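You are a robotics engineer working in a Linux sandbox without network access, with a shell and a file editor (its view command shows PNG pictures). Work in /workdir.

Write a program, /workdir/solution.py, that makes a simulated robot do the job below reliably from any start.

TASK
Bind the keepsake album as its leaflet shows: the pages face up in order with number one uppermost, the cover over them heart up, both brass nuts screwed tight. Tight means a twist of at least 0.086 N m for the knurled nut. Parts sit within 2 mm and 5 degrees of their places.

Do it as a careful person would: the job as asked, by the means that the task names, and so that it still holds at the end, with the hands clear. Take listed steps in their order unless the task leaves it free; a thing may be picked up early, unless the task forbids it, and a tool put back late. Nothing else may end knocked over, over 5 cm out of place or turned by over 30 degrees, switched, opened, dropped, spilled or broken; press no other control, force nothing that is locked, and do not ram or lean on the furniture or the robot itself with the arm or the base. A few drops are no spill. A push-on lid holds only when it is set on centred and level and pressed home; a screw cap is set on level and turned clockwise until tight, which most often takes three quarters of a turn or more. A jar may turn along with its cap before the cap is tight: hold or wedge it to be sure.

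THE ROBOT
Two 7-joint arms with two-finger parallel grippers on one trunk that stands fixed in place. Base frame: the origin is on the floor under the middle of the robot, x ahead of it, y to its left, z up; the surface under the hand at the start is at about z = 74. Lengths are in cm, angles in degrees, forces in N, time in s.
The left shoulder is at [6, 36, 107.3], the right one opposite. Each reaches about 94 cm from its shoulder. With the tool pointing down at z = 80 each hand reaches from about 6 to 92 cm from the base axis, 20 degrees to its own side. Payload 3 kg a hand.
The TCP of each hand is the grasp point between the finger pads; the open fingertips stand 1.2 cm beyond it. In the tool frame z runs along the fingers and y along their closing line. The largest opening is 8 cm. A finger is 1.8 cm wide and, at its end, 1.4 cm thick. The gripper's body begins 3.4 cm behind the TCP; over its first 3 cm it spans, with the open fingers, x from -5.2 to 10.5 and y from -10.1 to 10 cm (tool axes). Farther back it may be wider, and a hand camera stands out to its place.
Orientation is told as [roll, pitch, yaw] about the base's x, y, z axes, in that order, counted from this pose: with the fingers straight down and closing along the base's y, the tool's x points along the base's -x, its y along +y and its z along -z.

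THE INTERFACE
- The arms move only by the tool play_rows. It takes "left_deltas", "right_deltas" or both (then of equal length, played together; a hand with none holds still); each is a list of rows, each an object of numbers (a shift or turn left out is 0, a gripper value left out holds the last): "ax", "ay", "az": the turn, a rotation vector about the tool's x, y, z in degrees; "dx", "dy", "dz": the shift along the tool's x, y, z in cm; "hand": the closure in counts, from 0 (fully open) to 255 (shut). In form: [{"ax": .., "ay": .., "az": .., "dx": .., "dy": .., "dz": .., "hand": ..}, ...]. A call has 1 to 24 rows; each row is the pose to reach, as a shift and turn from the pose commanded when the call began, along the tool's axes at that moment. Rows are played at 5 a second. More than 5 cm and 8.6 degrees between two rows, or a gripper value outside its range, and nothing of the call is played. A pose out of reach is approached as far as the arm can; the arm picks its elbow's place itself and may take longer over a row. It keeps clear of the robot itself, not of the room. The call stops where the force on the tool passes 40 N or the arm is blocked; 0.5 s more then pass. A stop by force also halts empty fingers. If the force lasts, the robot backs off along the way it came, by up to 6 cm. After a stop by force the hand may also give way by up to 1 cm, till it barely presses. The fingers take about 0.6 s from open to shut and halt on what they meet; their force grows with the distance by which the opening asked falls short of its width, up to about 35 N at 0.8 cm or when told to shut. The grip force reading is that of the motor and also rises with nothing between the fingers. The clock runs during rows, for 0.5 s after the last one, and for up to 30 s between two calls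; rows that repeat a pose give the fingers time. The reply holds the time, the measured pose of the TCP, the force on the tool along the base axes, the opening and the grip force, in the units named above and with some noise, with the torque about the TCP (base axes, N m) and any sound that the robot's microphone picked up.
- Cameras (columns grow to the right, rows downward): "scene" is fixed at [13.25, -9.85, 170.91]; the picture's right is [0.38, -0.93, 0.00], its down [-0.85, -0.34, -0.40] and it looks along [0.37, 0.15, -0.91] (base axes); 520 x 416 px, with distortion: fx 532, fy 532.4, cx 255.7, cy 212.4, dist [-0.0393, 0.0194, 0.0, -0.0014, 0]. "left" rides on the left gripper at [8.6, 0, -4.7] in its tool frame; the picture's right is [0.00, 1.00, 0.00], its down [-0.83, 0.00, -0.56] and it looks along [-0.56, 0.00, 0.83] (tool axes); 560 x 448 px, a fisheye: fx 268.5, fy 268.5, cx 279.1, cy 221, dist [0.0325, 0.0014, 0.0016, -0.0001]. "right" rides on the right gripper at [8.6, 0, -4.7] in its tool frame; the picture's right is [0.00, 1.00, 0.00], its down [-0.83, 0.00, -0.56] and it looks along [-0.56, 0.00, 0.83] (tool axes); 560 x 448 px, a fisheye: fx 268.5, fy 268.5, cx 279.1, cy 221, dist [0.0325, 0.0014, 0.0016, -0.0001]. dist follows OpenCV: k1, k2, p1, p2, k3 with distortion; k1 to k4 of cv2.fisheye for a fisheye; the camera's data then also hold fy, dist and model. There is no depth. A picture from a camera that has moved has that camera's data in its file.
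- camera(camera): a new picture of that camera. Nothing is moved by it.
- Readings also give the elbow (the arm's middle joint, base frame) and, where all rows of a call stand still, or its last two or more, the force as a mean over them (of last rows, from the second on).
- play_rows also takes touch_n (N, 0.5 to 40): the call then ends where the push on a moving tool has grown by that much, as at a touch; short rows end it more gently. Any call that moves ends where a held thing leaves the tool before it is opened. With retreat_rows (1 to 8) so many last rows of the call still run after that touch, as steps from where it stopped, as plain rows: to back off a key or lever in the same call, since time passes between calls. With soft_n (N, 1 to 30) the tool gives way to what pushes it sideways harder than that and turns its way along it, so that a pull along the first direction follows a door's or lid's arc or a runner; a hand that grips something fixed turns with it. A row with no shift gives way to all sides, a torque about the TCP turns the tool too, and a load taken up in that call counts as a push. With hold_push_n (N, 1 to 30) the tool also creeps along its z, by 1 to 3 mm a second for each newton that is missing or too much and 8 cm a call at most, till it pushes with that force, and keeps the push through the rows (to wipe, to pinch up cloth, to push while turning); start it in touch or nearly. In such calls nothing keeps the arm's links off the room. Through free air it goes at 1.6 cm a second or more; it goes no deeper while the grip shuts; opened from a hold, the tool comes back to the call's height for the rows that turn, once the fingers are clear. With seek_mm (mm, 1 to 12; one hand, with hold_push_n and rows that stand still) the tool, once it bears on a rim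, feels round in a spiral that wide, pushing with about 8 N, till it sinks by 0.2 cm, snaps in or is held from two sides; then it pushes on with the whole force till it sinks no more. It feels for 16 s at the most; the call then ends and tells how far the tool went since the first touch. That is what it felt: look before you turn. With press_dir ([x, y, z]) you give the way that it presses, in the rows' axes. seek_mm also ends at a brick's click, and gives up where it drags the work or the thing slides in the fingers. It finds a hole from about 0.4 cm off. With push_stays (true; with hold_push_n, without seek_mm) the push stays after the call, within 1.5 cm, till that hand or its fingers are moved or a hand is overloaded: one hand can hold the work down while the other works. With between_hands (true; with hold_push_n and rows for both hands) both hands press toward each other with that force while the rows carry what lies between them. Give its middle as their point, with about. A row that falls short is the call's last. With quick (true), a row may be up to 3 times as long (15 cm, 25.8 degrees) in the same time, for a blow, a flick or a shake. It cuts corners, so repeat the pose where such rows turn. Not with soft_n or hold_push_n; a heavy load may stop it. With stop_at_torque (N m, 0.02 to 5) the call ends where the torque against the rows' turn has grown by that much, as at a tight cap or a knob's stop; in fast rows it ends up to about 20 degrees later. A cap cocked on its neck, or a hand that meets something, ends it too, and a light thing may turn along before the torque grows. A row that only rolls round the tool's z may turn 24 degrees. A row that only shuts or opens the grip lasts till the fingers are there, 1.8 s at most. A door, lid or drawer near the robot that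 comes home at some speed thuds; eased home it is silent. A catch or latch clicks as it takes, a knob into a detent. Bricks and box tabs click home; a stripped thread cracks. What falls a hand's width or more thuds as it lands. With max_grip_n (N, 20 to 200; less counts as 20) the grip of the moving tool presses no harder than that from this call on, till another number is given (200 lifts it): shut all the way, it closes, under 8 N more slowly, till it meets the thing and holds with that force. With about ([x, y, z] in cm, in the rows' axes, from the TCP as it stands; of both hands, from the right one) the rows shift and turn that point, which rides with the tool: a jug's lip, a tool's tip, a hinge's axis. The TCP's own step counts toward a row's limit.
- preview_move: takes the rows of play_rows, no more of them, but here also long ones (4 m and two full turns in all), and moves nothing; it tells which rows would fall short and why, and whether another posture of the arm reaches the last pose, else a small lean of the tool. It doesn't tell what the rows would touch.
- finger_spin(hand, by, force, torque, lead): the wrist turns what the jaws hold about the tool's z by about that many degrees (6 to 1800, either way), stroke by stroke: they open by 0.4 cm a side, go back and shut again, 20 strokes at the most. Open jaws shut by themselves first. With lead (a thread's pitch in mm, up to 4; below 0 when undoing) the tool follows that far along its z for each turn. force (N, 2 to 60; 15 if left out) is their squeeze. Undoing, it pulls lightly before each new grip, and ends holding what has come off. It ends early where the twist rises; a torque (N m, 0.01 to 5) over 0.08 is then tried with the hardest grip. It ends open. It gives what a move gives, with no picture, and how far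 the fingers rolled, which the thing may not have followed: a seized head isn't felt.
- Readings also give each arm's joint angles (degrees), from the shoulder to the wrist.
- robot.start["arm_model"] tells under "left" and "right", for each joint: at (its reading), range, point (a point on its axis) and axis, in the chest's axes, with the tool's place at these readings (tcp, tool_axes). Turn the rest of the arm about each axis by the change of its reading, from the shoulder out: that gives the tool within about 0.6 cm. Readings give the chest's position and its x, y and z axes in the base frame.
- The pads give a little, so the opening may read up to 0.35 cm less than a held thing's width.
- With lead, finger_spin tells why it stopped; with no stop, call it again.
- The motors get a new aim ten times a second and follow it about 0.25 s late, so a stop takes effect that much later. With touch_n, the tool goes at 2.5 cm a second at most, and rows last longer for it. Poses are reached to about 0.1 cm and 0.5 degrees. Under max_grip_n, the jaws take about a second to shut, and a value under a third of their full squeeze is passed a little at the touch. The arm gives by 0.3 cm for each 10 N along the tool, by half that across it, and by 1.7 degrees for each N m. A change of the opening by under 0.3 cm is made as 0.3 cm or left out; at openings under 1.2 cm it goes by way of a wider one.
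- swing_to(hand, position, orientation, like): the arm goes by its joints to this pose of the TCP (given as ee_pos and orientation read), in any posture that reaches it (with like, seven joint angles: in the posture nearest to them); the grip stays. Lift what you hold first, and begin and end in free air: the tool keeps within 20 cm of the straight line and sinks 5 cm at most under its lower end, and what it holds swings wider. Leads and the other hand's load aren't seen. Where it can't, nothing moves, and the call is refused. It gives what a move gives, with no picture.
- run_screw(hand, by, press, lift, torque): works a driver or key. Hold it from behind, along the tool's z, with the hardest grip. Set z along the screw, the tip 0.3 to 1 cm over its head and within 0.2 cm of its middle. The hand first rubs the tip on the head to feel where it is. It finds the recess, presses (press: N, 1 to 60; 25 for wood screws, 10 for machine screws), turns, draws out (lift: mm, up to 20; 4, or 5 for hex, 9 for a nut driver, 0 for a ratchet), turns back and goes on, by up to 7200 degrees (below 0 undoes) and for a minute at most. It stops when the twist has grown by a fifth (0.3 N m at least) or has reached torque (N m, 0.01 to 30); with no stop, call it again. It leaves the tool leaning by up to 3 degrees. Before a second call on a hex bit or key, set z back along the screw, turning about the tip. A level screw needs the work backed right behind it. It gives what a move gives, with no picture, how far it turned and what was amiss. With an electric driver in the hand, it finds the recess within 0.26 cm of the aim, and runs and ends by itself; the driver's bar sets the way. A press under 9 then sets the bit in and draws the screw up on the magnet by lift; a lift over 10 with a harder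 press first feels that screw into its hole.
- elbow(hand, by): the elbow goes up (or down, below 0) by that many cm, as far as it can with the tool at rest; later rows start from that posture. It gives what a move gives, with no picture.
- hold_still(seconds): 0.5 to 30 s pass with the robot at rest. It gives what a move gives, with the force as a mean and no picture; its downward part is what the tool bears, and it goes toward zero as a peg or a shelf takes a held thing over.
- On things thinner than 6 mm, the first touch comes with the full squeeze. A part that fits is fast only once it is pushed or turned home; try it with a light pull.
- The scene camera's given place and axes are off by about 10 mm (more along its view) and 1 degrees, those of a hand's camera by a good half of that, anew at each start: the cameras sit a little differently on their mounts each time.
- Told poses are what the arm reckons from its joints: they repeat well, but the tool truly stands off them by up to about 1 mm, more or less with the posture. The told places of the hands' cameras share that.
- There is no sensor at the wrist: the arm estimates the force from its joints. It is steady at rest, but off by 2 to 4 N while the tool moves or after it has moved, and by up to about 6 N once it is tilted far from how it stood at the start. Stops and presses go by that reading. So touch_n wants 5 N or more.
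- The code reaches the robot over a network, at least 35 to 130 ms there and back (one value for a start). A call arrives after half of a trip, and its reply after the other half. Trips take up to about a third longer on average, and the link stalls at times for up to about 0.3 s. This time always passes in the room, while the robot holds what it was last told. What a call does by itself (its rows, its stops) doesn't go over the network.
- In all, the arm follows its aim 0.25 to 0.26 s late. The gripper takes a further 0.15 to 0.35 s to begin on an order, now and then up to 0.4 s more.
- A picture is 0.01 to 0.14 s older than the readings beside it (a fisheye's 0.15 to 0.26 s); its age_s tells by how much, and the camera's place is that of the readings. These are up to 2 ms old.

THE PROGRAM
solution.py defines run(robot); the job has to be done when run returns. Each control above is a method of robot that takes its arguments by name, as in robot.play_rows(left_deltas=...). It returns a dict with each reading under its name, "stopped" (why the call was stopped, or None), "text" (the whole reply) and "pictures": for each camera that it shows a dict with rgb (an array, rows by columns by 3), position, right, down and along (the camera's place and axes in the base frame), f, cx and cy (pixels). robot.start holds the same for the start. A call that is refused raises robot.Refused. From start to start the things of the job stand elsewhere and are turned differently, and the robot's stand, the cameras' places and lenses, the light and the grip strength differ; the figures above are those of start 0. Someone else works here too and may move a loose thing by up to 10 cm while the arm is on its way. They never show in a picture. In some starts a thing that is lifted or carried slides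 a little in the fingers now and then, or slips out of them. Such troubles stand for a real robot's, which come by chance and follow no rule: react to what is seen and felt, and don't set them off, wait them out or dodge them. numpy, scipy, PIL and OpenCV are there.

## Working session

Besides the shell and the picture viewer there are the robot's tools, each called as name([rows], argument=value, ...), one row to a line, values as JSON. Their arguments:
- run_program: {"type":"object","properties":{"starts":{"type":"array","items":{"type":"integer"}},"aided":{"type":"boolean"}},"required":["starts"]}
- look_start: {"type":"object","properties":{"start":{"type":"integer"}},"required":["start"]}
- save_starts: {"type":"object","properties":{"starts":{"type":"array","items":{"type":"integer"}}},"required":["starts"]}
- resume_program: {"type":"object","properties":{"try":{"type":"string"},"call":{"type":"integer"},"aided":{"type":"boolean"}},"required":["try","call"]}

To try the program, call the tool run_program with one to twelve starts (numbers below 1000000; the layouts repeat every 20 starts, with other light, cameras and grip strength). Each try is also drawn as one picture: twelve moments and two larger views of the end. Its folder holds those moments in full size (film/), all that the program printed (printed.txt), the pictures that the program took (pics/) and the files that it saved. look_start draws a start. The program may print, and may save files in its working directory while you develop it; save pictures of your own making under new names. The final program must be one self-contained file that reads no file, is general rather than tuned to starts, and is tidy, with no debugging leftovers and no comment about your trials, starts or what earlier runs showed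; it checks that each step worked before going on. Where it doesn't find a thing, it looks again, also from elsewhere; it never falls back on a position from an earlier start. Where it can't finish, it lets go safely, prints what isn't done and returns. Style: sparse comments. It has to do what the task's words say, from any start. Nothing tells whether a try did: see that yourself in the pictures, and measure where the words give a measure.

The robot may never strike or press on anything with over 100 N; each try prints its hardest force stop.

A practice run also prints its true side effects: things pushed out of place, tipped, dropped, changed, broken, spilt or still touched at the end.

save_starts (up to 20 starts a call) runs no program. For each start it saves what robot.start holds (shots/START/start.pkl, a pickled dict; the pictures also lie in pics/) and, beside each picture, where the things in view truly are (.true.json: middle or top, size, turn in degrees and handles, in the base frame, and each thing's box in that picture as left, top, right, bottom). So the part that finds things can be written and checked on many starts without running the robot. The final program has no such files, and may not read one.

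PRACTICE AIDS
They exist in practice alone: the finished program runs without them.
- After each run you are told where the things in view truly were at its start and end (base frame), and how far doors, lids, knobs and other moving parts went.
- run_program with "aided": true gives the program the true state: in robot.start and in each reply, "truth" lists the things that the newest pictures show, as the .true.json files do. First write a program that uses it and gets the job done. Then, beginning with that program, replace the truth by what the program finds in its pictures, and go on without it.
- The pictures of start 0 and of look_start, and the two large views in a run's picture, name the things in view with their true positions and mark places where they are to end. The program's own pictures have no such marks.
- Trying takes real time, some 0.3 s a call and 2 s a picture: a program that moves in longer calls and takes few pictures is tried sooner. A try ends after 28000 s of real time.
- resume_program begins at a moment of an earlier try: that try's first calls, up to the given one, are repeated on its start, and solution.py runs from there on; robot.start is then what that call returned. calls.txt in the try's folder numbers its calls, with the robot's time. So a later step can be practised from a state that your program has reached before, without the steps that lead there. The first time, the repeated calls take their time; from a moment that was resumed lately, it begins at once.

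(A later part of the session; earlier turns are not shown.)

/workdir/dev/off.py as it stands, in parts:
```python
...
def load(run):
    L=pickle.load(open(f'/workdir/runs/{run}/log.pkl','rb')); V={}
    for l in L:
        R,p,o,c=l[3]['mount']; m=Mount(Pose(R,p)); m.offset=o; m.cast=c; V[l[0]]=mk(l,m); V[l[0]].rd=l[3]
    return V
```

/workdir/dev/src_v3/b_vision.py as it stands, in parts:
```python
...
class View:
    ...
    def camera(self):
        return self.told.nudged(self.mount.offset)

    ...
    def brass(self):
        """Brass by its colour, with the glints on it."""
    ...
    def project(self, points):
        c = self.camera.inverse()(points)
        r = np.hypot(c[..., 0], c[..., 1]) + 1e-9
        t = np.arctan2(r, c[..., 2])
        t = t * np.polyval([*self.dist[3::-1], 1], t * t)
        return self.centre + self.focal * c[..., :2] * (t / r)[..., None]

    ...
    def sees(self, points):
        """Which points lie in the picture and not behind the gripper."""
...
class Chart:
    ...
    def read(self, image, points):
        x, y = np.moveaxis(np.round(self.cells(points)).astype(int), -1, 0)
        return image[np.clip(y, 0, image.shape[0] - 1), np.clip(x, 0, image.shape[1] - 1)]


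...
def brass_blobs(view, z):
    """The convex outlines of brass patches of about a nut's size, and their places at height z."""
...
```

```bash
cd /workdir && grep -n "CHAOS\|left the tool\|> fasten\|screw ->" runs/014_start216/trace.txt | cut -c1-200; echo; grep -n "CHAOS\|left the tool\|> fasten\|screw ->" runs/014_start201/trace.txt | cut -c1-200;  echo; grep -n "CHAOS\|left the tool\|> fasten\|screw ->" runs/014_start213/trace.txt | cut -c1-200
```

```text
35:  CHAOS album moved [-2.1  0.1  0.   0.   0.   3.6]
104:  CHAOS drop at [50.19  1.75 79.37] w 0.0
133:  CHAOS drop at [52.08  8.68 80.11] w 0.0
140:  CHAOS drop at [50.18  1.7  79.72] w 0.0
169:  CHAOS drop at [ 47.7  -20.59  80.04] w 0.0
210:[346 t480] > fasten [1]
222:  CHAOS drop at [ 47.65 -30.65  78.85] w 0.0
236:  CHAOS drop at [51.07  7.25 80.82] w 0.0
253:  CHAOS drop at [49.29 10.14 79.92] w 0.0
325: [835] screw -> True d nut[48.3, 10.2, 77.8] y84.0 t0 d nut[51.0, 7.2, 77.8] y102.0 t0
327:[835 t1260] > fasten [-1]

21:  CHAOS drop at [50.3   4.29 76.84] w 5.49
52:  CHAOS drop at [50.19  1.74 79.53] w 0.0
64:  CHAOS drop at [50.17  1.81 80.15] w 0.07
76:  CHAOS drop at [50.15  1.77 78.83] w 0.03
134:[256 t340] > fasten [1]
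146:  CHAOS drop at [53.54  0.8  80.6 ] w 0.0
160:  CHAOS drop at [51.09 10.17 80.13] w 0.0
176:  CHAOS drop at [55.41  0.24 77.94] w 0.0
231: [401] screw -> False d nut[49.3, 13.8, 75.8] y-47.0 t90 d nut[49.4, 9.7, 77.8] y11.0 t0
284: [468] screw -> False d nut[50.9, 13.6, 75.8] y140.0 t90 d nut[48.5, 9.1, 77.8] y-6.0 t0
337: [534] screw -> True d nut[48.2, 10.2, 77.8] y-173.0 t0 d nut[44.1, 10.9, 75.8] y-134.0 t90
339:[534 t898] > fasten [-1]
389: [607] screw -> True d nut[48.3, 10.3, 77.8] y-173.0 t0 d nut[52.1, 10.2, 77.8] y60.0 t0

14:  CHAOS drop at [ 56.23 -21.16  80.  ] w 0.04
21:  CHAOS drop at [ 54.7  -16.5   80.01] w 0.04
82:  [178] STOP play_rows stopped in row 4 (right hand): the held thing left the tool; the commanded pose is now the measured one
127:  CHAOS album moved [ 0.4 -2.1  0.   0.   0.   7.8]
129:[252 t338] > fasten [1]
158:  CHAOS drop at [50.21 -3.62 76.69] w 5.59
175:  CHAOS drop at [38.92  0.11 80.19] w 0.0
242:  CHAOS drop at [48.19  5.28 80.14] w 1.66
243:  [406] STOP play_rows stopped in row 2 (left hand): the held thing left the tool; the commanded pose is now the measured one
246: [408] screw -> False d nut[48.3, 5.5, 78.4] y-154.0 t0 d nut[39.0, 0.1, 75.5] y18.0 t0
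266:  CHAOS drop at [44.95  2.8  80.13] w 0.0
292:  [482] STOP play_rows stopped in row 4 (left hand): the held thing left the tool; the commanded pose is now the measured one
306:  CHAOS drop at [51.07  5.25 79.93] w 1.66
457: [695] screw -> False d nut[48.3, 5.2, 78.0] y-115.0 t0 d nut[50.4, 5.5, 77.8] y143.0 t0
```

View /workdir/runs/014_start216/film.png

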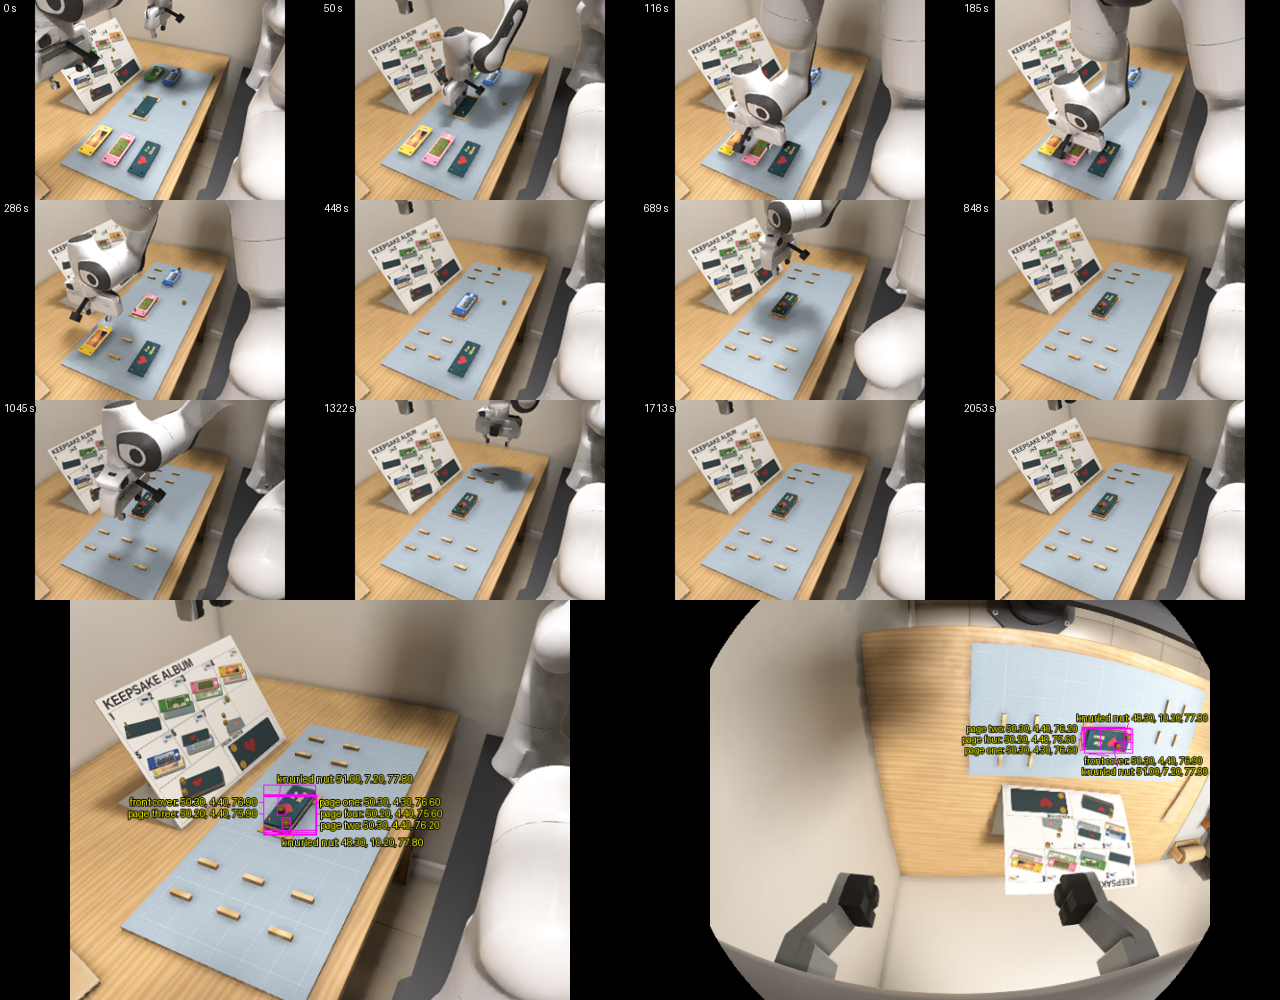

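```bash
cd /workdir && sed -n 226,400p runs/014_start216/trace.txt | grep -v 'changed by as much\|closed_end\|plan_grasp\|lower -> 0.00\|fingers rolled' | sed 's/  */ /g; s/d nut/N/g' | cut -c1-150 | head -120
```

```text
 [375 t527] > pick_nut [left [35.87 -4.34 75.63]]
 [384] measure_nut -> <[35.64 -4.06 75.53] r[ 0. 0. -0.]> 
 [387] measure_nut -> <[35.64 -4.05 75.54] r[ 0. -0. 0.]> 
 [391] pick_nut -> <[-0.01 0. 0.76] rf[ 0.1 0. 180. ]> N[47.6, -30.7, 75.5] y-1.0 t0 N[35.6, -4.1, 75.5] y103.0 t0
 [391 t548] > start_nut [left <[-0.01 0. 0.76] rf[ 0.1 0. 180. ]> 1]
 CHAOS drop at [51.07 7.25 80.82] w 0.0
 [396] start_nut -> False N[47.6, -30.7, 75.5] y-1.0 t0 N[51.0, 7.3, 77.9] y103.0 t2
The fingers have lost a nut; looking for it.
 [401] next_spot -> [ 47.69 -30.71 75.63] 
 [401 t562] > pick_nut [left [ 47.69 -30.71 75.63]]
 [411] measure_nut -> <[ 47.66 -30.63 75.56] r[-0. 0. -0.]> 
 [416] measure_nut -> <[ 47.66 -30.63 75.56] r[-0. 0. -0.]> 
 [420] pick_nut -> <[-0.05 0. 0.81] rf[ 0.2 0. 180. ]> N[47.6, -30.7, 75.6] y-1.0 t0 N[51.0, 7.3, 77.9] y103.0 t2
 [420 t592] > start_nut [left <[-0.05 0. 0.81] rf[ 0.2 0. 180. ]> 1]
 fit measure_posts Fit(<[50.19 4.42 75.49] r[-0. 0. 89.5]> 0.71)
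 [427] measure_posts -> True 
 fit start_nut Fit(<[51.17 10.18 79.23] r[-0.2 -0. -0.7]> 0.94)
 CHAOS drop at [49.29 10.14 79.92] w 0.0
 [431] start_nut -> False N[50.2, 10.0, 77.8] y-49.0 t2 N[51.0, 7.3, 77.9] y103.0 t2
The fingers have lost a nut; looking for it.
 fit nut_gap Fit(<[48.49 10.36 77.74] r[0. 0.1 0. ]> 0.15)
 fit nut_gap Fit(<[48.41 10.32 78.04] r[0. 0.1 0. ]> 0.16)
 [439] nut_gap -> None N[50.2, 10.0, 77.8] y-49.0 t2 N[51.0, 7.3, 77.9] y103.0 t2
 [468] next_spot -> [53.23 7.9 75.63] 
 [468 t653] > pick_nut [left [53.23 7.9 75.63]]
 [476] measure_nut -> None 
 [476] pick_nut -> None N[50.2, 10.0, 77.8] y-49.0 t2 N[51.0, 7.3, 77.9] y103.0 t2
 [505] next_spot -> [52.33 10.9 75.63] 
 [505 t703] > pick_nut [left [52.33 10.9 75.63]]
 [513] measure_nut -> None 
 [513] pick_nut -> None N[50.2, 10.0, 77.8] y-49.0 t2 N[51.0, 7.3, 77.9] y103.0 t2
 [542] next_spot -> [51. 12.23 75.57] 
 [542 t752] > pick_nut [left [51. 12.23 75.57]]
 [550] measure_nut -> None 
 [550] pick_nut -> None N[50.2, 10.0, 77.8] y-49.0 t2 N[51.0, 7.3, 77.9] y103.0 t2
 [579] next_spot -> [53.09 5.14 75.63] 
 [579 t802] > pick_nut [left [53.09 5.14 75.63]]
 [587] measure_nut -> None 
 [587] pick_nut -> None N[50.2, 10.0, 77.8] y-49.0 t2 N[51.0, 7.3, 77.9] y103.0 t2
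 [616] next_spot -> None 
 fit nut_gap Fit(<[48.44 10.28 77.96] r[0.1 0.1 0. ]> 0.20)
 fit nut_gap Fit(<[48.41 10.28 78.04] r[0.2 0.1 0. ]> 0.19)
 [625] nut_gap -> None N[50.2, 10.0, 77.8] y-49.0 t2 N[51.0, 7.3, 77.9] y103.0 t2
 [649] next_spot -> [52.04 13.29 75.57] 
 [650 t897] > pick_nut [left [52.04 13.29 75.57]]
 [658] measure_nut -> None 
 [658] pick_nut -> None N[50.2, 10.0, 77.8] y-49.0 t2 N[51.0, 7.3, 77.9] y103.0 t2
 [687] next_spot -> [53.32 8.02 75.63] 
 [687 t946] > pick_nut [left [53.32 8.02 75.63]]
 [695] measure_nut -> None 
 [695] pick_nut -> None N[50.2, 10.0, 77.8] y-49.0 t2 N[51.0, 7.3, 77.9] y103.0 t2
 [724] next_spot -> [52.45 10.99 75.63] 
 [724 t995] > pick_nut [left [52.45 10.99 75.63]]
 [732] measure_nut -> None 
 [732] pick_nut -> None N[50.2, 10.0, 77.8] y-49.0 t2 N[51.0, 7.3, 77.9] y103.0 t2
 [761] next_spot -> [53.15 5.07 75.63] 
 [761 t1045] > pick_nut [left [53.15 5.07 75.63]]
 [769] measure_nut -> None 
 [769] pick_nut -> None N[50.2, 10.0, 77.8] y-49.0 t2 N[51.0, 7.3, 77.9] y103.0 t2
 [798] next_spot -> [50.88 10.59 75.63] 
 [798 t1094] > pick_nut [left [50.88 10.59 75.63]]
 [806] measure_nut -> <[50.27 10.07 77.79] r[-0. 0. -0.]> 
 [809] measure_nut -> <[50.26 10.06 77.81] r[-0. 0. -0.]> 
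 [813] pick_nut -> <[ 0.04 -0. 0.83] rf[ 0.3 0. 180. ]> N[50.2, 10.1, 77.8] y-49.0 t1 N[51.0, 7.3, 77.9] y103.0 t2
 [813 t1115] > start_nut [left <[ 0.04 -0. 0.83] rf[ 0.3 0. 180. ]> 1]
 fit measure_posts Fit(<[50.25 4.4 75.45] r[ 0. 0. 89.5]> 0.90)
 [820] measure_posts -> True 
 fit start_nut Fit(<[51.14 10.24 79.26] r[-0.5 -1.1 -0.8]> 0.90)
 [822] start_nut -> True N[48.4, 10.1, 78.3] y-19.0 t2 N[51.2, 7.2, 77.9] y102.0 t2
 [822 t1125] > screw [left 1]
 [822 t1125] > spin [left 1080 0.12]
 [823] spin -> False N[48.3, 10.2, 78.0] y-19.0 t0 N[51.0, 7.3, 77.8] y102.0 t0
 [823 t1189] > spin [left 1080 0.12]
 [824] STOP finger_spin the twist at the wrist rose to the torque asked for
 [824] spin -> True N[48.3, 10.2, 77.8] y86.0 t0 N[51.0, 7.2, 77.8] y102.0 t0
 [824 t1238] > spin [left 40 0.16]
 [825] spin -> False N[48.3, 10.2, 77.8] y84.0 t0 N[51.0, 7.2, 77.8] y102.0 t0
 fit nut_gap Fit(<[48.3 10.27 77.88] r[-1.6 0.3 0. ]> 0.81)
 fit nut_gap Fit(<[48.3 10.27 77.88] r[-1.6 0.4 0. ]> 0.82)
 [835] nut_gap -> 0.12 N[48.3, 10.2, 77.8] y84.0 t0 N[51.0, 7.2, 77.8] y102.0 t0
 [835] screw -> True N[48.3, 10.2, 77.8] y84.0 t0 N[51.0, 7.2, 77.8] y102.0 t0
[835] fasten -> None N[48.3, 10.2, 77.8] y84.0 t0 N[51.0, 7.2, 77.8] y102.0 t0
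[835 t1260] > fasten [-1]
 [864] next_spot -> [51.51 4.24 75.63] 
 [864 t1298] > pick_nut [left [51.51 4.24 75.63]]
 [872] measure_nut -> None 
 [872] pick_nut -> None N[48.3, 10.2, 77.8] y84.0 t0 N[51.0, 7.2, 77.8] y102.0 t0
 [901] next_spot -> None 
 fit nut_gap Fit(<[52.01 10.2 77.67] r[-0. -0.1 -0. ]> 0.00)
 fit nut_gap Fit(<[52.09 10.12 78.11] r[ 0. -0.1 0. ]> 0.00)
 [910] nut_gap -> None N[48.3, 10.2, 77.8] y84.0 t0 N[51.0, 7.2, 77.8] y102.0 t0
 [939] next_spot -> [53.1 7.57 75.63] 
 [939 t1398] > pick_nut [left [53.1 7.57 75.63]]
 [947] measure_nut -> None 
 [947] pick_nut -> None N[48.3, 10.2, 77.8] y84.0 t0 N[51.0, 7.2, 77.8] y102.0 t0
 [976] next_spot -> [51.46 10.44 75.57] 
 [976 t1447] > pick_nut [left [51.46 10.44 75.57]]
 [984] measure_nut -> None 
 [984] pick_nut -> None N[48.3, 10.2, 77.8] y84.0 t0 N[51.0, 7.2, 77.8] y102.0 t0
 [1013] next_spot -> [51.22 4.42 75.63] 
 [1013 t1496] > pick_nut [left [51.22 4.42 75.63]]
 [1021] measure_nut -> None 
 [1021] pick_nut -> None N[48.3, 10.2, 77.8] y84.0 t0 N[51.0, 7.2, 77.8] y102.0 t0
 [1050] next_spot -> [53.22 10.11 75.57] 
 [1050 t1546] > pick_nut [left [53.22 10.11 75.57]]
 [1058] measure_nut -> None 
 [1058] pick_nut -> None N[48.3, 10.2, 77.8] y84.0 t0 N[51.0, 7.2, 77.8] y102.0 t0
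 [1087] next_spot -> [53.1 4.95 75.63] 
 [1087 t1595] > pick_nut [left [53.1 4.95 75.63]]
 [1095] measure_nut -> None 
 [1095] pick_nut -> None N[48.3, 10.2, 77.8] y84.0 t0 N[51.0, 7.2, 77.8] y102.0 t0
 [1124] next_spot -> None 
 fit nut_gap Fit(<[52.01 10.22 77.57] r[-0. -0.1 -0. ]> 0.00)
 fit nut_gap Fit(<[52.18 10.2 78.13] r[-0. -0. -0.]> 0.00)
 [1133] nut_gap -> None N[48.3, 10.2, 77.8] y84.0 t0 N[51.0, 7.2, 77.8] y102.0 t0
 [1162] next_spot -> [53.4 7.5 75.63] 
 [1162 t1694] > pick_nut [left [53.4 7.5 75.63]]
 [1170] measure_nut -> None 
 [1170] pick_nut -> None N[48.3, 10.2, 77.8] y84.0 t0 N[51.0, 7.2, 77.8] y102.0 t0
 [1199] next_spot -> [51.76 10.41 75.57] 
```

```bash
cd /workdir && cat dev/mont.py; cat > dev/t_alb.py <<'E'
import sys
exec(open('/workdir/dev/off.py').read())
V=load(sys.argv[1]); P=np.array(eval(sys.argv[2])); a,b=int(sys.argv[3]),int(sys.argv[4])
ims=[]
for n,v in V.items():
    if a<=n<=b and v.sees(P) and np.linalg.norm(v.camera.p-P)<32:
        uv=v.project(P); d=np.linalg.norm(v.camera.p-P); r=int(7/d*268)
        im=np.uint8(v.rgb); m=np.uint8(np.repeat(v.brass[...,None],3,-1)*255)
        for place,h in brass_blobs(v,P[2]): cv2.polylines(m,[h],True,(255,0,0),1)
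        c=[cv2.resize(cv2.getRectSubPix(x,(2*r,2*r),tuple(map(float,uv))),(200,200),interpolation=cv2.INTER_CUBIC) for x in (im,m)]
        o=np.vstack(c); cv2.putText(o,str(n),(2,14),0,0.5,(255,255,0),1); ims.append(o)
ims=ims[:18]
while len(ims)%6: ims.append(ims[0]*0)
cv2.imwrite('/workdir/dev/o.png',np.vstack([np.hstack(ims[k:k+6]) for k in range(0,len(ims),6)])[...,::-1])
E
python dev/t_alb.py 014_start216 "[51,7.2,77.8]" 400 900
```

```text
import sys,pickle
from PIL import Image,ImageDraw
def mont(ims,out,cols=3,labels=None,scale=1):
    ims=[Image.fromarray(i) if not isinstance(i,Image.Image) else i for i in ims]
    if scale!=1: ims=[i.resize((int(i.width*scale),int(i.height*scale)),Image.LANCZOS) for i in ims]
    w=max(i.width for i in ims);h=max(i.height for i in ims)
    W=Image.new('RGB',(w*cols,h*((len(ims)+cols-1)//cols)))
    for k,i in enumerate(ims):
        W.paste(i,(k%cols*w,k//cols*h))
        if labels: ImageDraw.Draw(W).text((k%cols*w+3,k//cols*h+3),str(labels[k]),fill=(255,255,0))
    W.save(out)
if __name__=='__main__':
    L=pickle.load(open(sys.argv[1]+'/log.pkl','rb'))
    if len(sys.argv)>3: L=[L[int(i)] for i in sys.argv[3].split(',')]
    mont([l[2]['rgb'] for l in L],'dev/m.png',int(sys.argv[2]),[l[0] for l in L])
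```

View /workdir/dev/o.png

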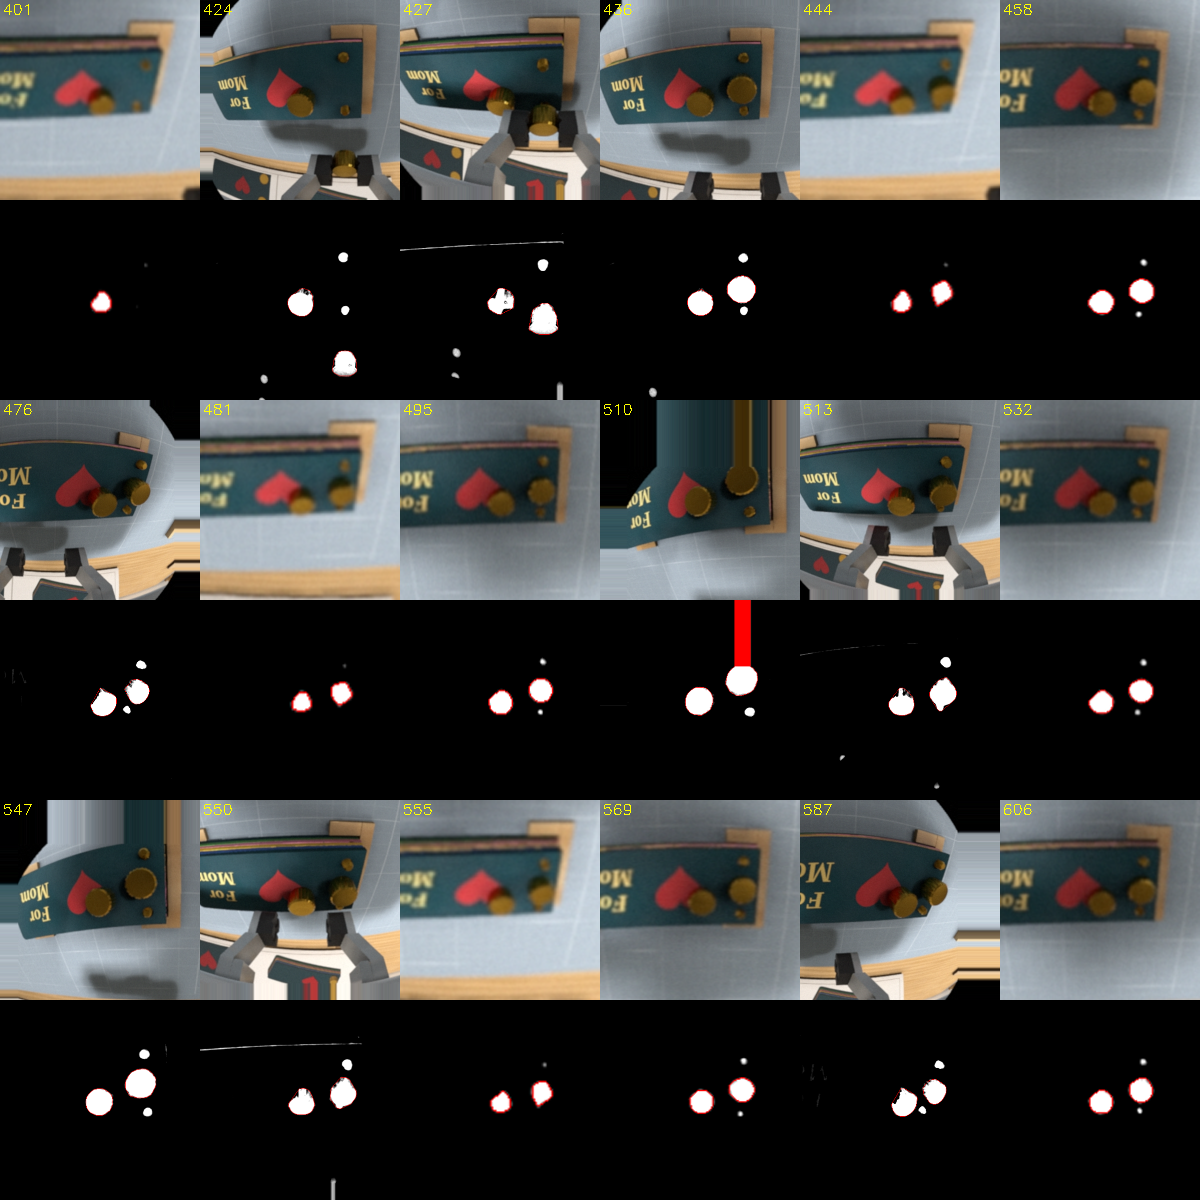

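```bash
cd /workdir && sed -n 155,232p runs/014_start201/trace.txt | grep -v 'changed by as much\|closed_end\|plan_grasp\|lower -> 0.00' | sed 's/  */ /g; s/d nut/N/g' | cut -c1-190
```

```text
 [297] pick_nut -> <[ 0. -0. 0.79] rf[ 0.1 0. 180. ]> N[54.9, 0.4, 75.8] y-108.0 t85 N[29.8, -11.3, 75.6] y12.0 t0
 [297 t391] > start_nut [left <[ 0. -0. 0.79] rf[ 0.1 0. 180. ]> 1]
 CHAOS drop at [51.09 10.17 80.13] w 0.0
 fit measure_posts Fit(<[50.11 4.38 75.51] r[-0. 0. 89.8]> 0.86)
 [307] measure_posts -> True 
 [307] start_nut -> False N[54.9, 0.4, 75.8] y-108.0 t85 N[50.8, 10.3, 77.8] y14.0 t0
The fingers have lost a nut; looking for it.
 [312] next_spot -> [55.39 0.07 75.7 ] 
 [312 t410] > pick_nut [left [55.39 0.07 75.7 ]]
 [320] measure_nut -> <[54.88 0.35 75.84] r[-129.6 9.4 118.5]> 
 [325] measure_nut -> <[54.86 0.32 75.87] r[-130.8 8. 116.9]> 
 [329] pick_nut -> <[-0.49 0. 0.5 ] r[ 0. 96.4 0. ]> N[54.9, 0.4, 75.8] y-106.0 t86 N[50.8, 10.3, 77.8] y14.0 t0
 [329 t435] > stage_nut [left <[-0.49 0. 0.5 ] r[ 0. 96.4 0. ]>]
 CHAOS drop at [55.41 0.24 77.94] w 0.0
 [334] STOP play_rows stopped in row 5 (left hand): the force on the tool passed its limit at 49 N (the readings are from after the stop); the commanded pose is now the mea
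 [335] put_back -> None 
 [336] stage_nut -> None N[54.6, 0.4, 75.8] y-108.0 t85 N[50.1, 10.6, 78.0] y16.0 t4
 [340] next_spot -> [55.48 0.1 75.7 ] 
 [340 t453] > pick_nut [left [55.48 0.1 75.7 ]]
 [348] measure_nut -> <[54.65 0.43 75.81] r[-129.5 8.6 119.2]> 
 [353] measure_nut -> <[54.64 0.41 75.84] r[-129.5 8.4 118.5]> 
 [357] pick_nut -> <[-0.54 -0. 0.66] r[ 0. 95.4 0. ]> N[54.6, 0.4, 75.8] y-107.0 t87 N[50.1, 10.6, 78.0] y16.0 t4
 [357 t478] > stage_nut [left <[-0.54 -0. 0.66] r[ 0. 95.4 0. ]>]
 [362] put_back -> None 
 [363] stage_nut -> None N[36.6, 4.2, 75.5] y-71.0 t0 N[50.1, 10.6, 78.0] y16.0 t4
 [363] next_spot -> [36.61 4.66 76.02] 
 [363 t490] > pick_nut [left [36.61 4.66 76.02]]
 [371] measure_nut -> <[36.59 4.23 75.55] r[ 0. 0. -0.]> 
 [374] measure_nut -> <[36.59 4.22 75.56] r[-0. 0. 0.]> 
 [378] pick_nut -> <[ 0.04 -0. 0.79] rf[ 0.1 -0. -180. ]> N[36.6, 4.2, 75.5] y-71.0 t0 N[50.1, 10.6, 78.0] y16.0 t4
 [378 t508] > start_nut [left <[ 0.04 -0. 0.79] rf[ 0.1 -0. -180. ]> 1]
 fit measure_posts Fit(<[50.15 4.48 75.5 ] r[-0. 0. 89.8]> 0.84)
 [385] measure_posts -> True 
 fit start_nut Fit(<[50.93 10.17 79.38] r[-0.1 0.5 -0.3]> 0.60)
 [387] lower -> 0.86 
 [387] start_nut -> True N[48.3, 10.2, 79.0] y-70.0 t7 N[49.4, 10.6, 77.8] y16.0 t1
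 [387 t518] > screw [left 1]
 [387 t518] > spin [left 1080 0.12]
 [388] STOP finger_spin the grip shut on nothing
 ['fingers rolled: 260.0', 'strokes: 2']
 [388] spin -> False N[49.3, 13.8, 75.8] y-47.0 t90 N[49.4, 9.7, 77.8] y11.0 t0
 [388 t540] > spin [left 1080 0.12]
 [389] STOP finger_spin the jaws are shut, and hold nothing
 ['fingers rolled: 0.0', 'strokes: 0']
 [389] spin -> False N[49.3, 13.8, 75.8] y-47.0 t90 N[49.4, 9.7, 77.8] y11.0 t0
 [389 t543] > spin [left 1080 0.12]
 [390] STOP finger_spin the jaws are shut, and hold nothing
 ['fingers rolled: 0.0', 'strokes: 0']
 [390] spin -> False N[49.3, 13.8, 75.8] y-47.0 t90 N[49.4, 9.7, 77.8] y11.0 t0
 [390 t545] > spin [left 40 0.16]
 [391] STOP finger_spin the jaws are shut, and hold nothing
 ['fingers rolled: 0.0', 'strokes: 0']
 [391] spin -> False N[49.3, 13.8, 75.8] y-47.0 t90 N[49.4, 9.7, 77.8] y11.0 t0
 fit nut_gap Fit(<[48.21 10.52 77.73] r[ 0.1 -0. 0. ]> 0.17)
 fit nut_gap Fit(<[48.41 10.42 78.43] r[0.2 0. 0. ]> 0.17)
 [401] nut_gap -> None N[49.3, 13.8, 75.8] y-47.0 t90 N[49.4, 9.7, 77.8] y11.0 t0
 [401] screw -> False N[49.3, 13.8, 75.8] y-47.0 t90 N[49.4, 9.7, 77.8] y11.0 t0
 [406] next_spot -> [49.49 13.68 75.7 ] 
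```

```bash
cd /workdir && sed -n '230,262p;290,345p' runs/014_start213/trace.txt | grep -v 'changed by as much\|closed_end\|plan_grasp\|lower -> 0.00' | sed 's/  */ /g; s/d nut/N/g' | cut -c1-170; grep -h "STOP finger_spin" runs/01[24]*/trace.txt | sed 's/.*STOP//' | sort | uniq -c
```

```text
 ['fingers rolled: 40.0', 'strokes: 1']
 [386] spin -> False N[48.3, 5.4, 78.1] y173.0 t2 N[39.0, 0.1, 75.5] y18.0 t0
 fit nut_gap Fit(<[48.28 5.27 78.17] r[ 0.4 -0. -0. ]> 0.76)
 fit nut_gap Fit(<[48.28 5.27 78.17] r[ 0.4 0.2 -0. ]> 0.77)
 [396] nut_gap -> 0.42 N[48.3, 5.4, 78.1] y173.0 t2 N[39.0, 0.1, 75.5] y18.0 t0
 [396 t692] > straddle [left 1 0.42]
 [399] straddle -> None N[48.3, 5.4, 78.1] y173.0 t2 N[39.0, 0.1, 75.5] y18.0 t0
 [399 t697] > spin [left -1800 0.16]
 ['fingers rolled: -820.0', 'strokes: 6']
 [400] spin -> False N[48.3, 5.3, 78.0] y-147.0 t0 N[39.0, 0.1, 75.5] y18.0 t0
 [401 t762] > stage_nut [left <[0. 0. 0.8] rf[0. 0. 0.]>]
 CHAOS drop at [48.19 5.28 80.14] w 1.66
 [406] STOP play_rows stopped in row 2 (left hand): the held thing left the tool; the commanded pose is now the measured one
 [407] put_back -> None 
 [408] stage_nut -> None N[48.3, 5.5, 78.4] y-154.0 t0 N[39.0, 0.1, 75.5] y18.0 t0
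 [408] screw -> False N[48.3, 5.5, 78.4] y-154.0 t0 N[39.0, 0.1, 75.5] y18.0 t0
 [412] next_spot -> [38.95 0.09 75.62] 
 [412 t776] > pick_nut [left [38.95 0.09 75.62]]
 [420] measure_nut -> <[38.93 0.07 75.49] r[ 0. 0. -0.]> 
 [423] measure_nut -> <[38.92 0.07 75.52] r[ 0. -0. -0.]> 
 [427] pick_nut -> <[ 0.01 -0. 0.79] rf[ 0. -0. -180.]> N[48.3, 5.5, 78.4] y-154.0 t0 N[39.0, 0.1, 75.6] y18.0 t0
 [427 t795] > start_nut [left <[ 0.01 -0. 0.79] rf[ 0. -0. -180.]> 1]
 fit measure_posts Fit(<[49.91 -0.64 75.59] r[ 0. -0. 89.8]> 0.36)
 fit measure_posts Fit(<[49.86 -0.07 75.91] r[ 0. -0. 89.8]> 0.24)
 fit measure_posts Fit(<[50.23 -1.05 75.22] r[ 0. 0. 89.8]> 0.40)
 fit measure_posts Fit(<[49.83 -0.46 75.69] r[ 0. -0. 89.8]> 0.34)
 fit measure_posts Fit(<[50.51 -0.66 75.54] r[ 0. -0. 89.8]> 0.16)
 [481] pick_nut -> <[-0.04 -0. 0.51] r[ 0. 89.3 0. ]> N[48.4, 5.3, 78.4] y-160.0 t0 N[42.7, 4.3, 75.9] y90.0 t90
 [481 t866] > stage_nut [left <[-0.04 -0. 0.51] r[ 0. 89.3 0. ]>]
 [482] STOP play_rows stopped in row 4 (left hand): the held thing left the tool; the commanded pose is now the measured one
 [484] put_back -> None 
 [485] stage_nut -> None N[48.4, 5.3, 78.4] y-160.0 t0 N[43.1, 4.1, 75.5] y79.0 t0
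 [489] next_spot -> [43.11 4.06 75.62] 
 [489 t880] > pick_nut [left [43.11 4.06 75.62]]
 [497] measure_nut -> <[43.12 3.99 75.52] r[0. 0. 0.]> 
 [500] measure_nut -> <[43.13 4. 75.52] r[ 0. 0. -0.]> 
 [504] pick_nut -> <[0.03 0. 0.75] rf[ 0.1 -0. -180. ]> N[48.4, 5.3, 78.4] y-160.0 t0 N[43.1, 4.0, 75.6] y79.0 t0
 [504 t899] > start_nut [left <[0.03 0. 0.75] rf[ 0.1 -0. -180. ]> 1]
 CHAOS drop at [51.07 5.25 79.93] w 1.66
 fit measure_posts Fit(<[50.1 -0.45 75.69] r[ 0. 0. 89.8]> 0.45)
 fit measure_posts Fit(<[50.23 0.02 75.42] r[ 0. 0. 89.8]> 0.44)
 fit measure_posts Fit(<[50.05 -0.92 75.65] r[ 0. 0. 89.8]> 0.30)
 fit measure_posts Fit(<[49.91 -0.65 74.89] r[-0. 0. 89.8]> 0.24)
 fit measure_posts Fit(<[50.83 -0.36 74.92] r[-0. 0. 89.8]> 0.38)
 [514] measure_posts -> False 
 [514] start_nut -> False N[49.4, 5.9, 78.4] y-165.0 t0 N[51.1, 5.3, 78.2] y78.0 t0
 [514 t910] > stage_nut [left <[0.03 0. 0.75] rf[ 0.1 -0. -180. ]>]
 [518] lower -> 0.86 
 [519] put_back -> None 
 [520] stage_nut -> None N[44.1, 5.6, 78.4] y-140.0 t0 N[36.7, -0.5, 75.5] y78.0 t0
 [520 t919] > find_album [left]
 fit find_album Fit(<[47.78 0.67 77.46] r[ 0.1 -0.6 110.1]> 0.80)
 [527 t926] > reseat [left <[50.19 -0.58 75.33] r[ 0. 0. 89.8]>]
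 [527 t926] > clasp [left]
 [534] clasp -> True N[44.1, 5.6, 78.4] y-140.0 t0 N[36.7, -0.5, 75.5] y78.0 t0
 [539] put_back -> None 
 [540] reseat -> None N[48.4, 5.2, 78.4] y-160.0 t2 N[36.7, -0.5, 75.5] y78.0 t0
 [540] find_album -> None N[48.4, 5.2, 78.4] y-160.0 t2 N[36.7, -0.5, 75.5] y78.0 t0
 [540] next_spot -> [36.66 -0.54 75.63] 
 [540 t949] > pick_nut [left [36.66 -0.54 75.63]]
 [548] measure_nut -> <[36.68 -0.58 75.5 ] r[ 0. -0. -0.]> 
 [551] measure_nut -> <[36.68 -0.58 75.5 ] r[-0. -0. -0.]> 
 [555] pick_nut -> <[ 0.02 -0. 0.75] rf[ 0. -0. -180.]> N[48.4, 5.2, 78.4] y-160.0 t2 N[36.7, -0.5, 75.6] y78.0 t0
 [555 t969] > start_nut [left <[ 0.02 -0. 0.75] rf[ 0. -0. -180.]> 1]
 fit measure_posts Fit(<[49.91 -0.45 75.89] r[ 0. -0. 89.8]> 0.32)
 fit measure_posts Fit(<[49.97 -0.14 76.01] r[ 0. -0. 89.8]> 0.37)
 fit measure_posts Fit(<[50.21 -0.91 75.3 ] r[ 0. 0. 89.8]> 0.29)
 fit measure_posts Fit(<[49.66 -0.51 75.57] r[ 0. 0. 89.8]> 0.44)
 fit measure_posts Fit(<[50.39 -0.47 75.37] r[ 0. 0. 89.8]> 0.34)
 [562] measure_posts -> False 
      3  finger_spin the grip shut on nothing
      9  finger_spin the jaws are shut, and hold nothing
     40  finger_spin the twist at the wrist rose to the torque asked for
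```

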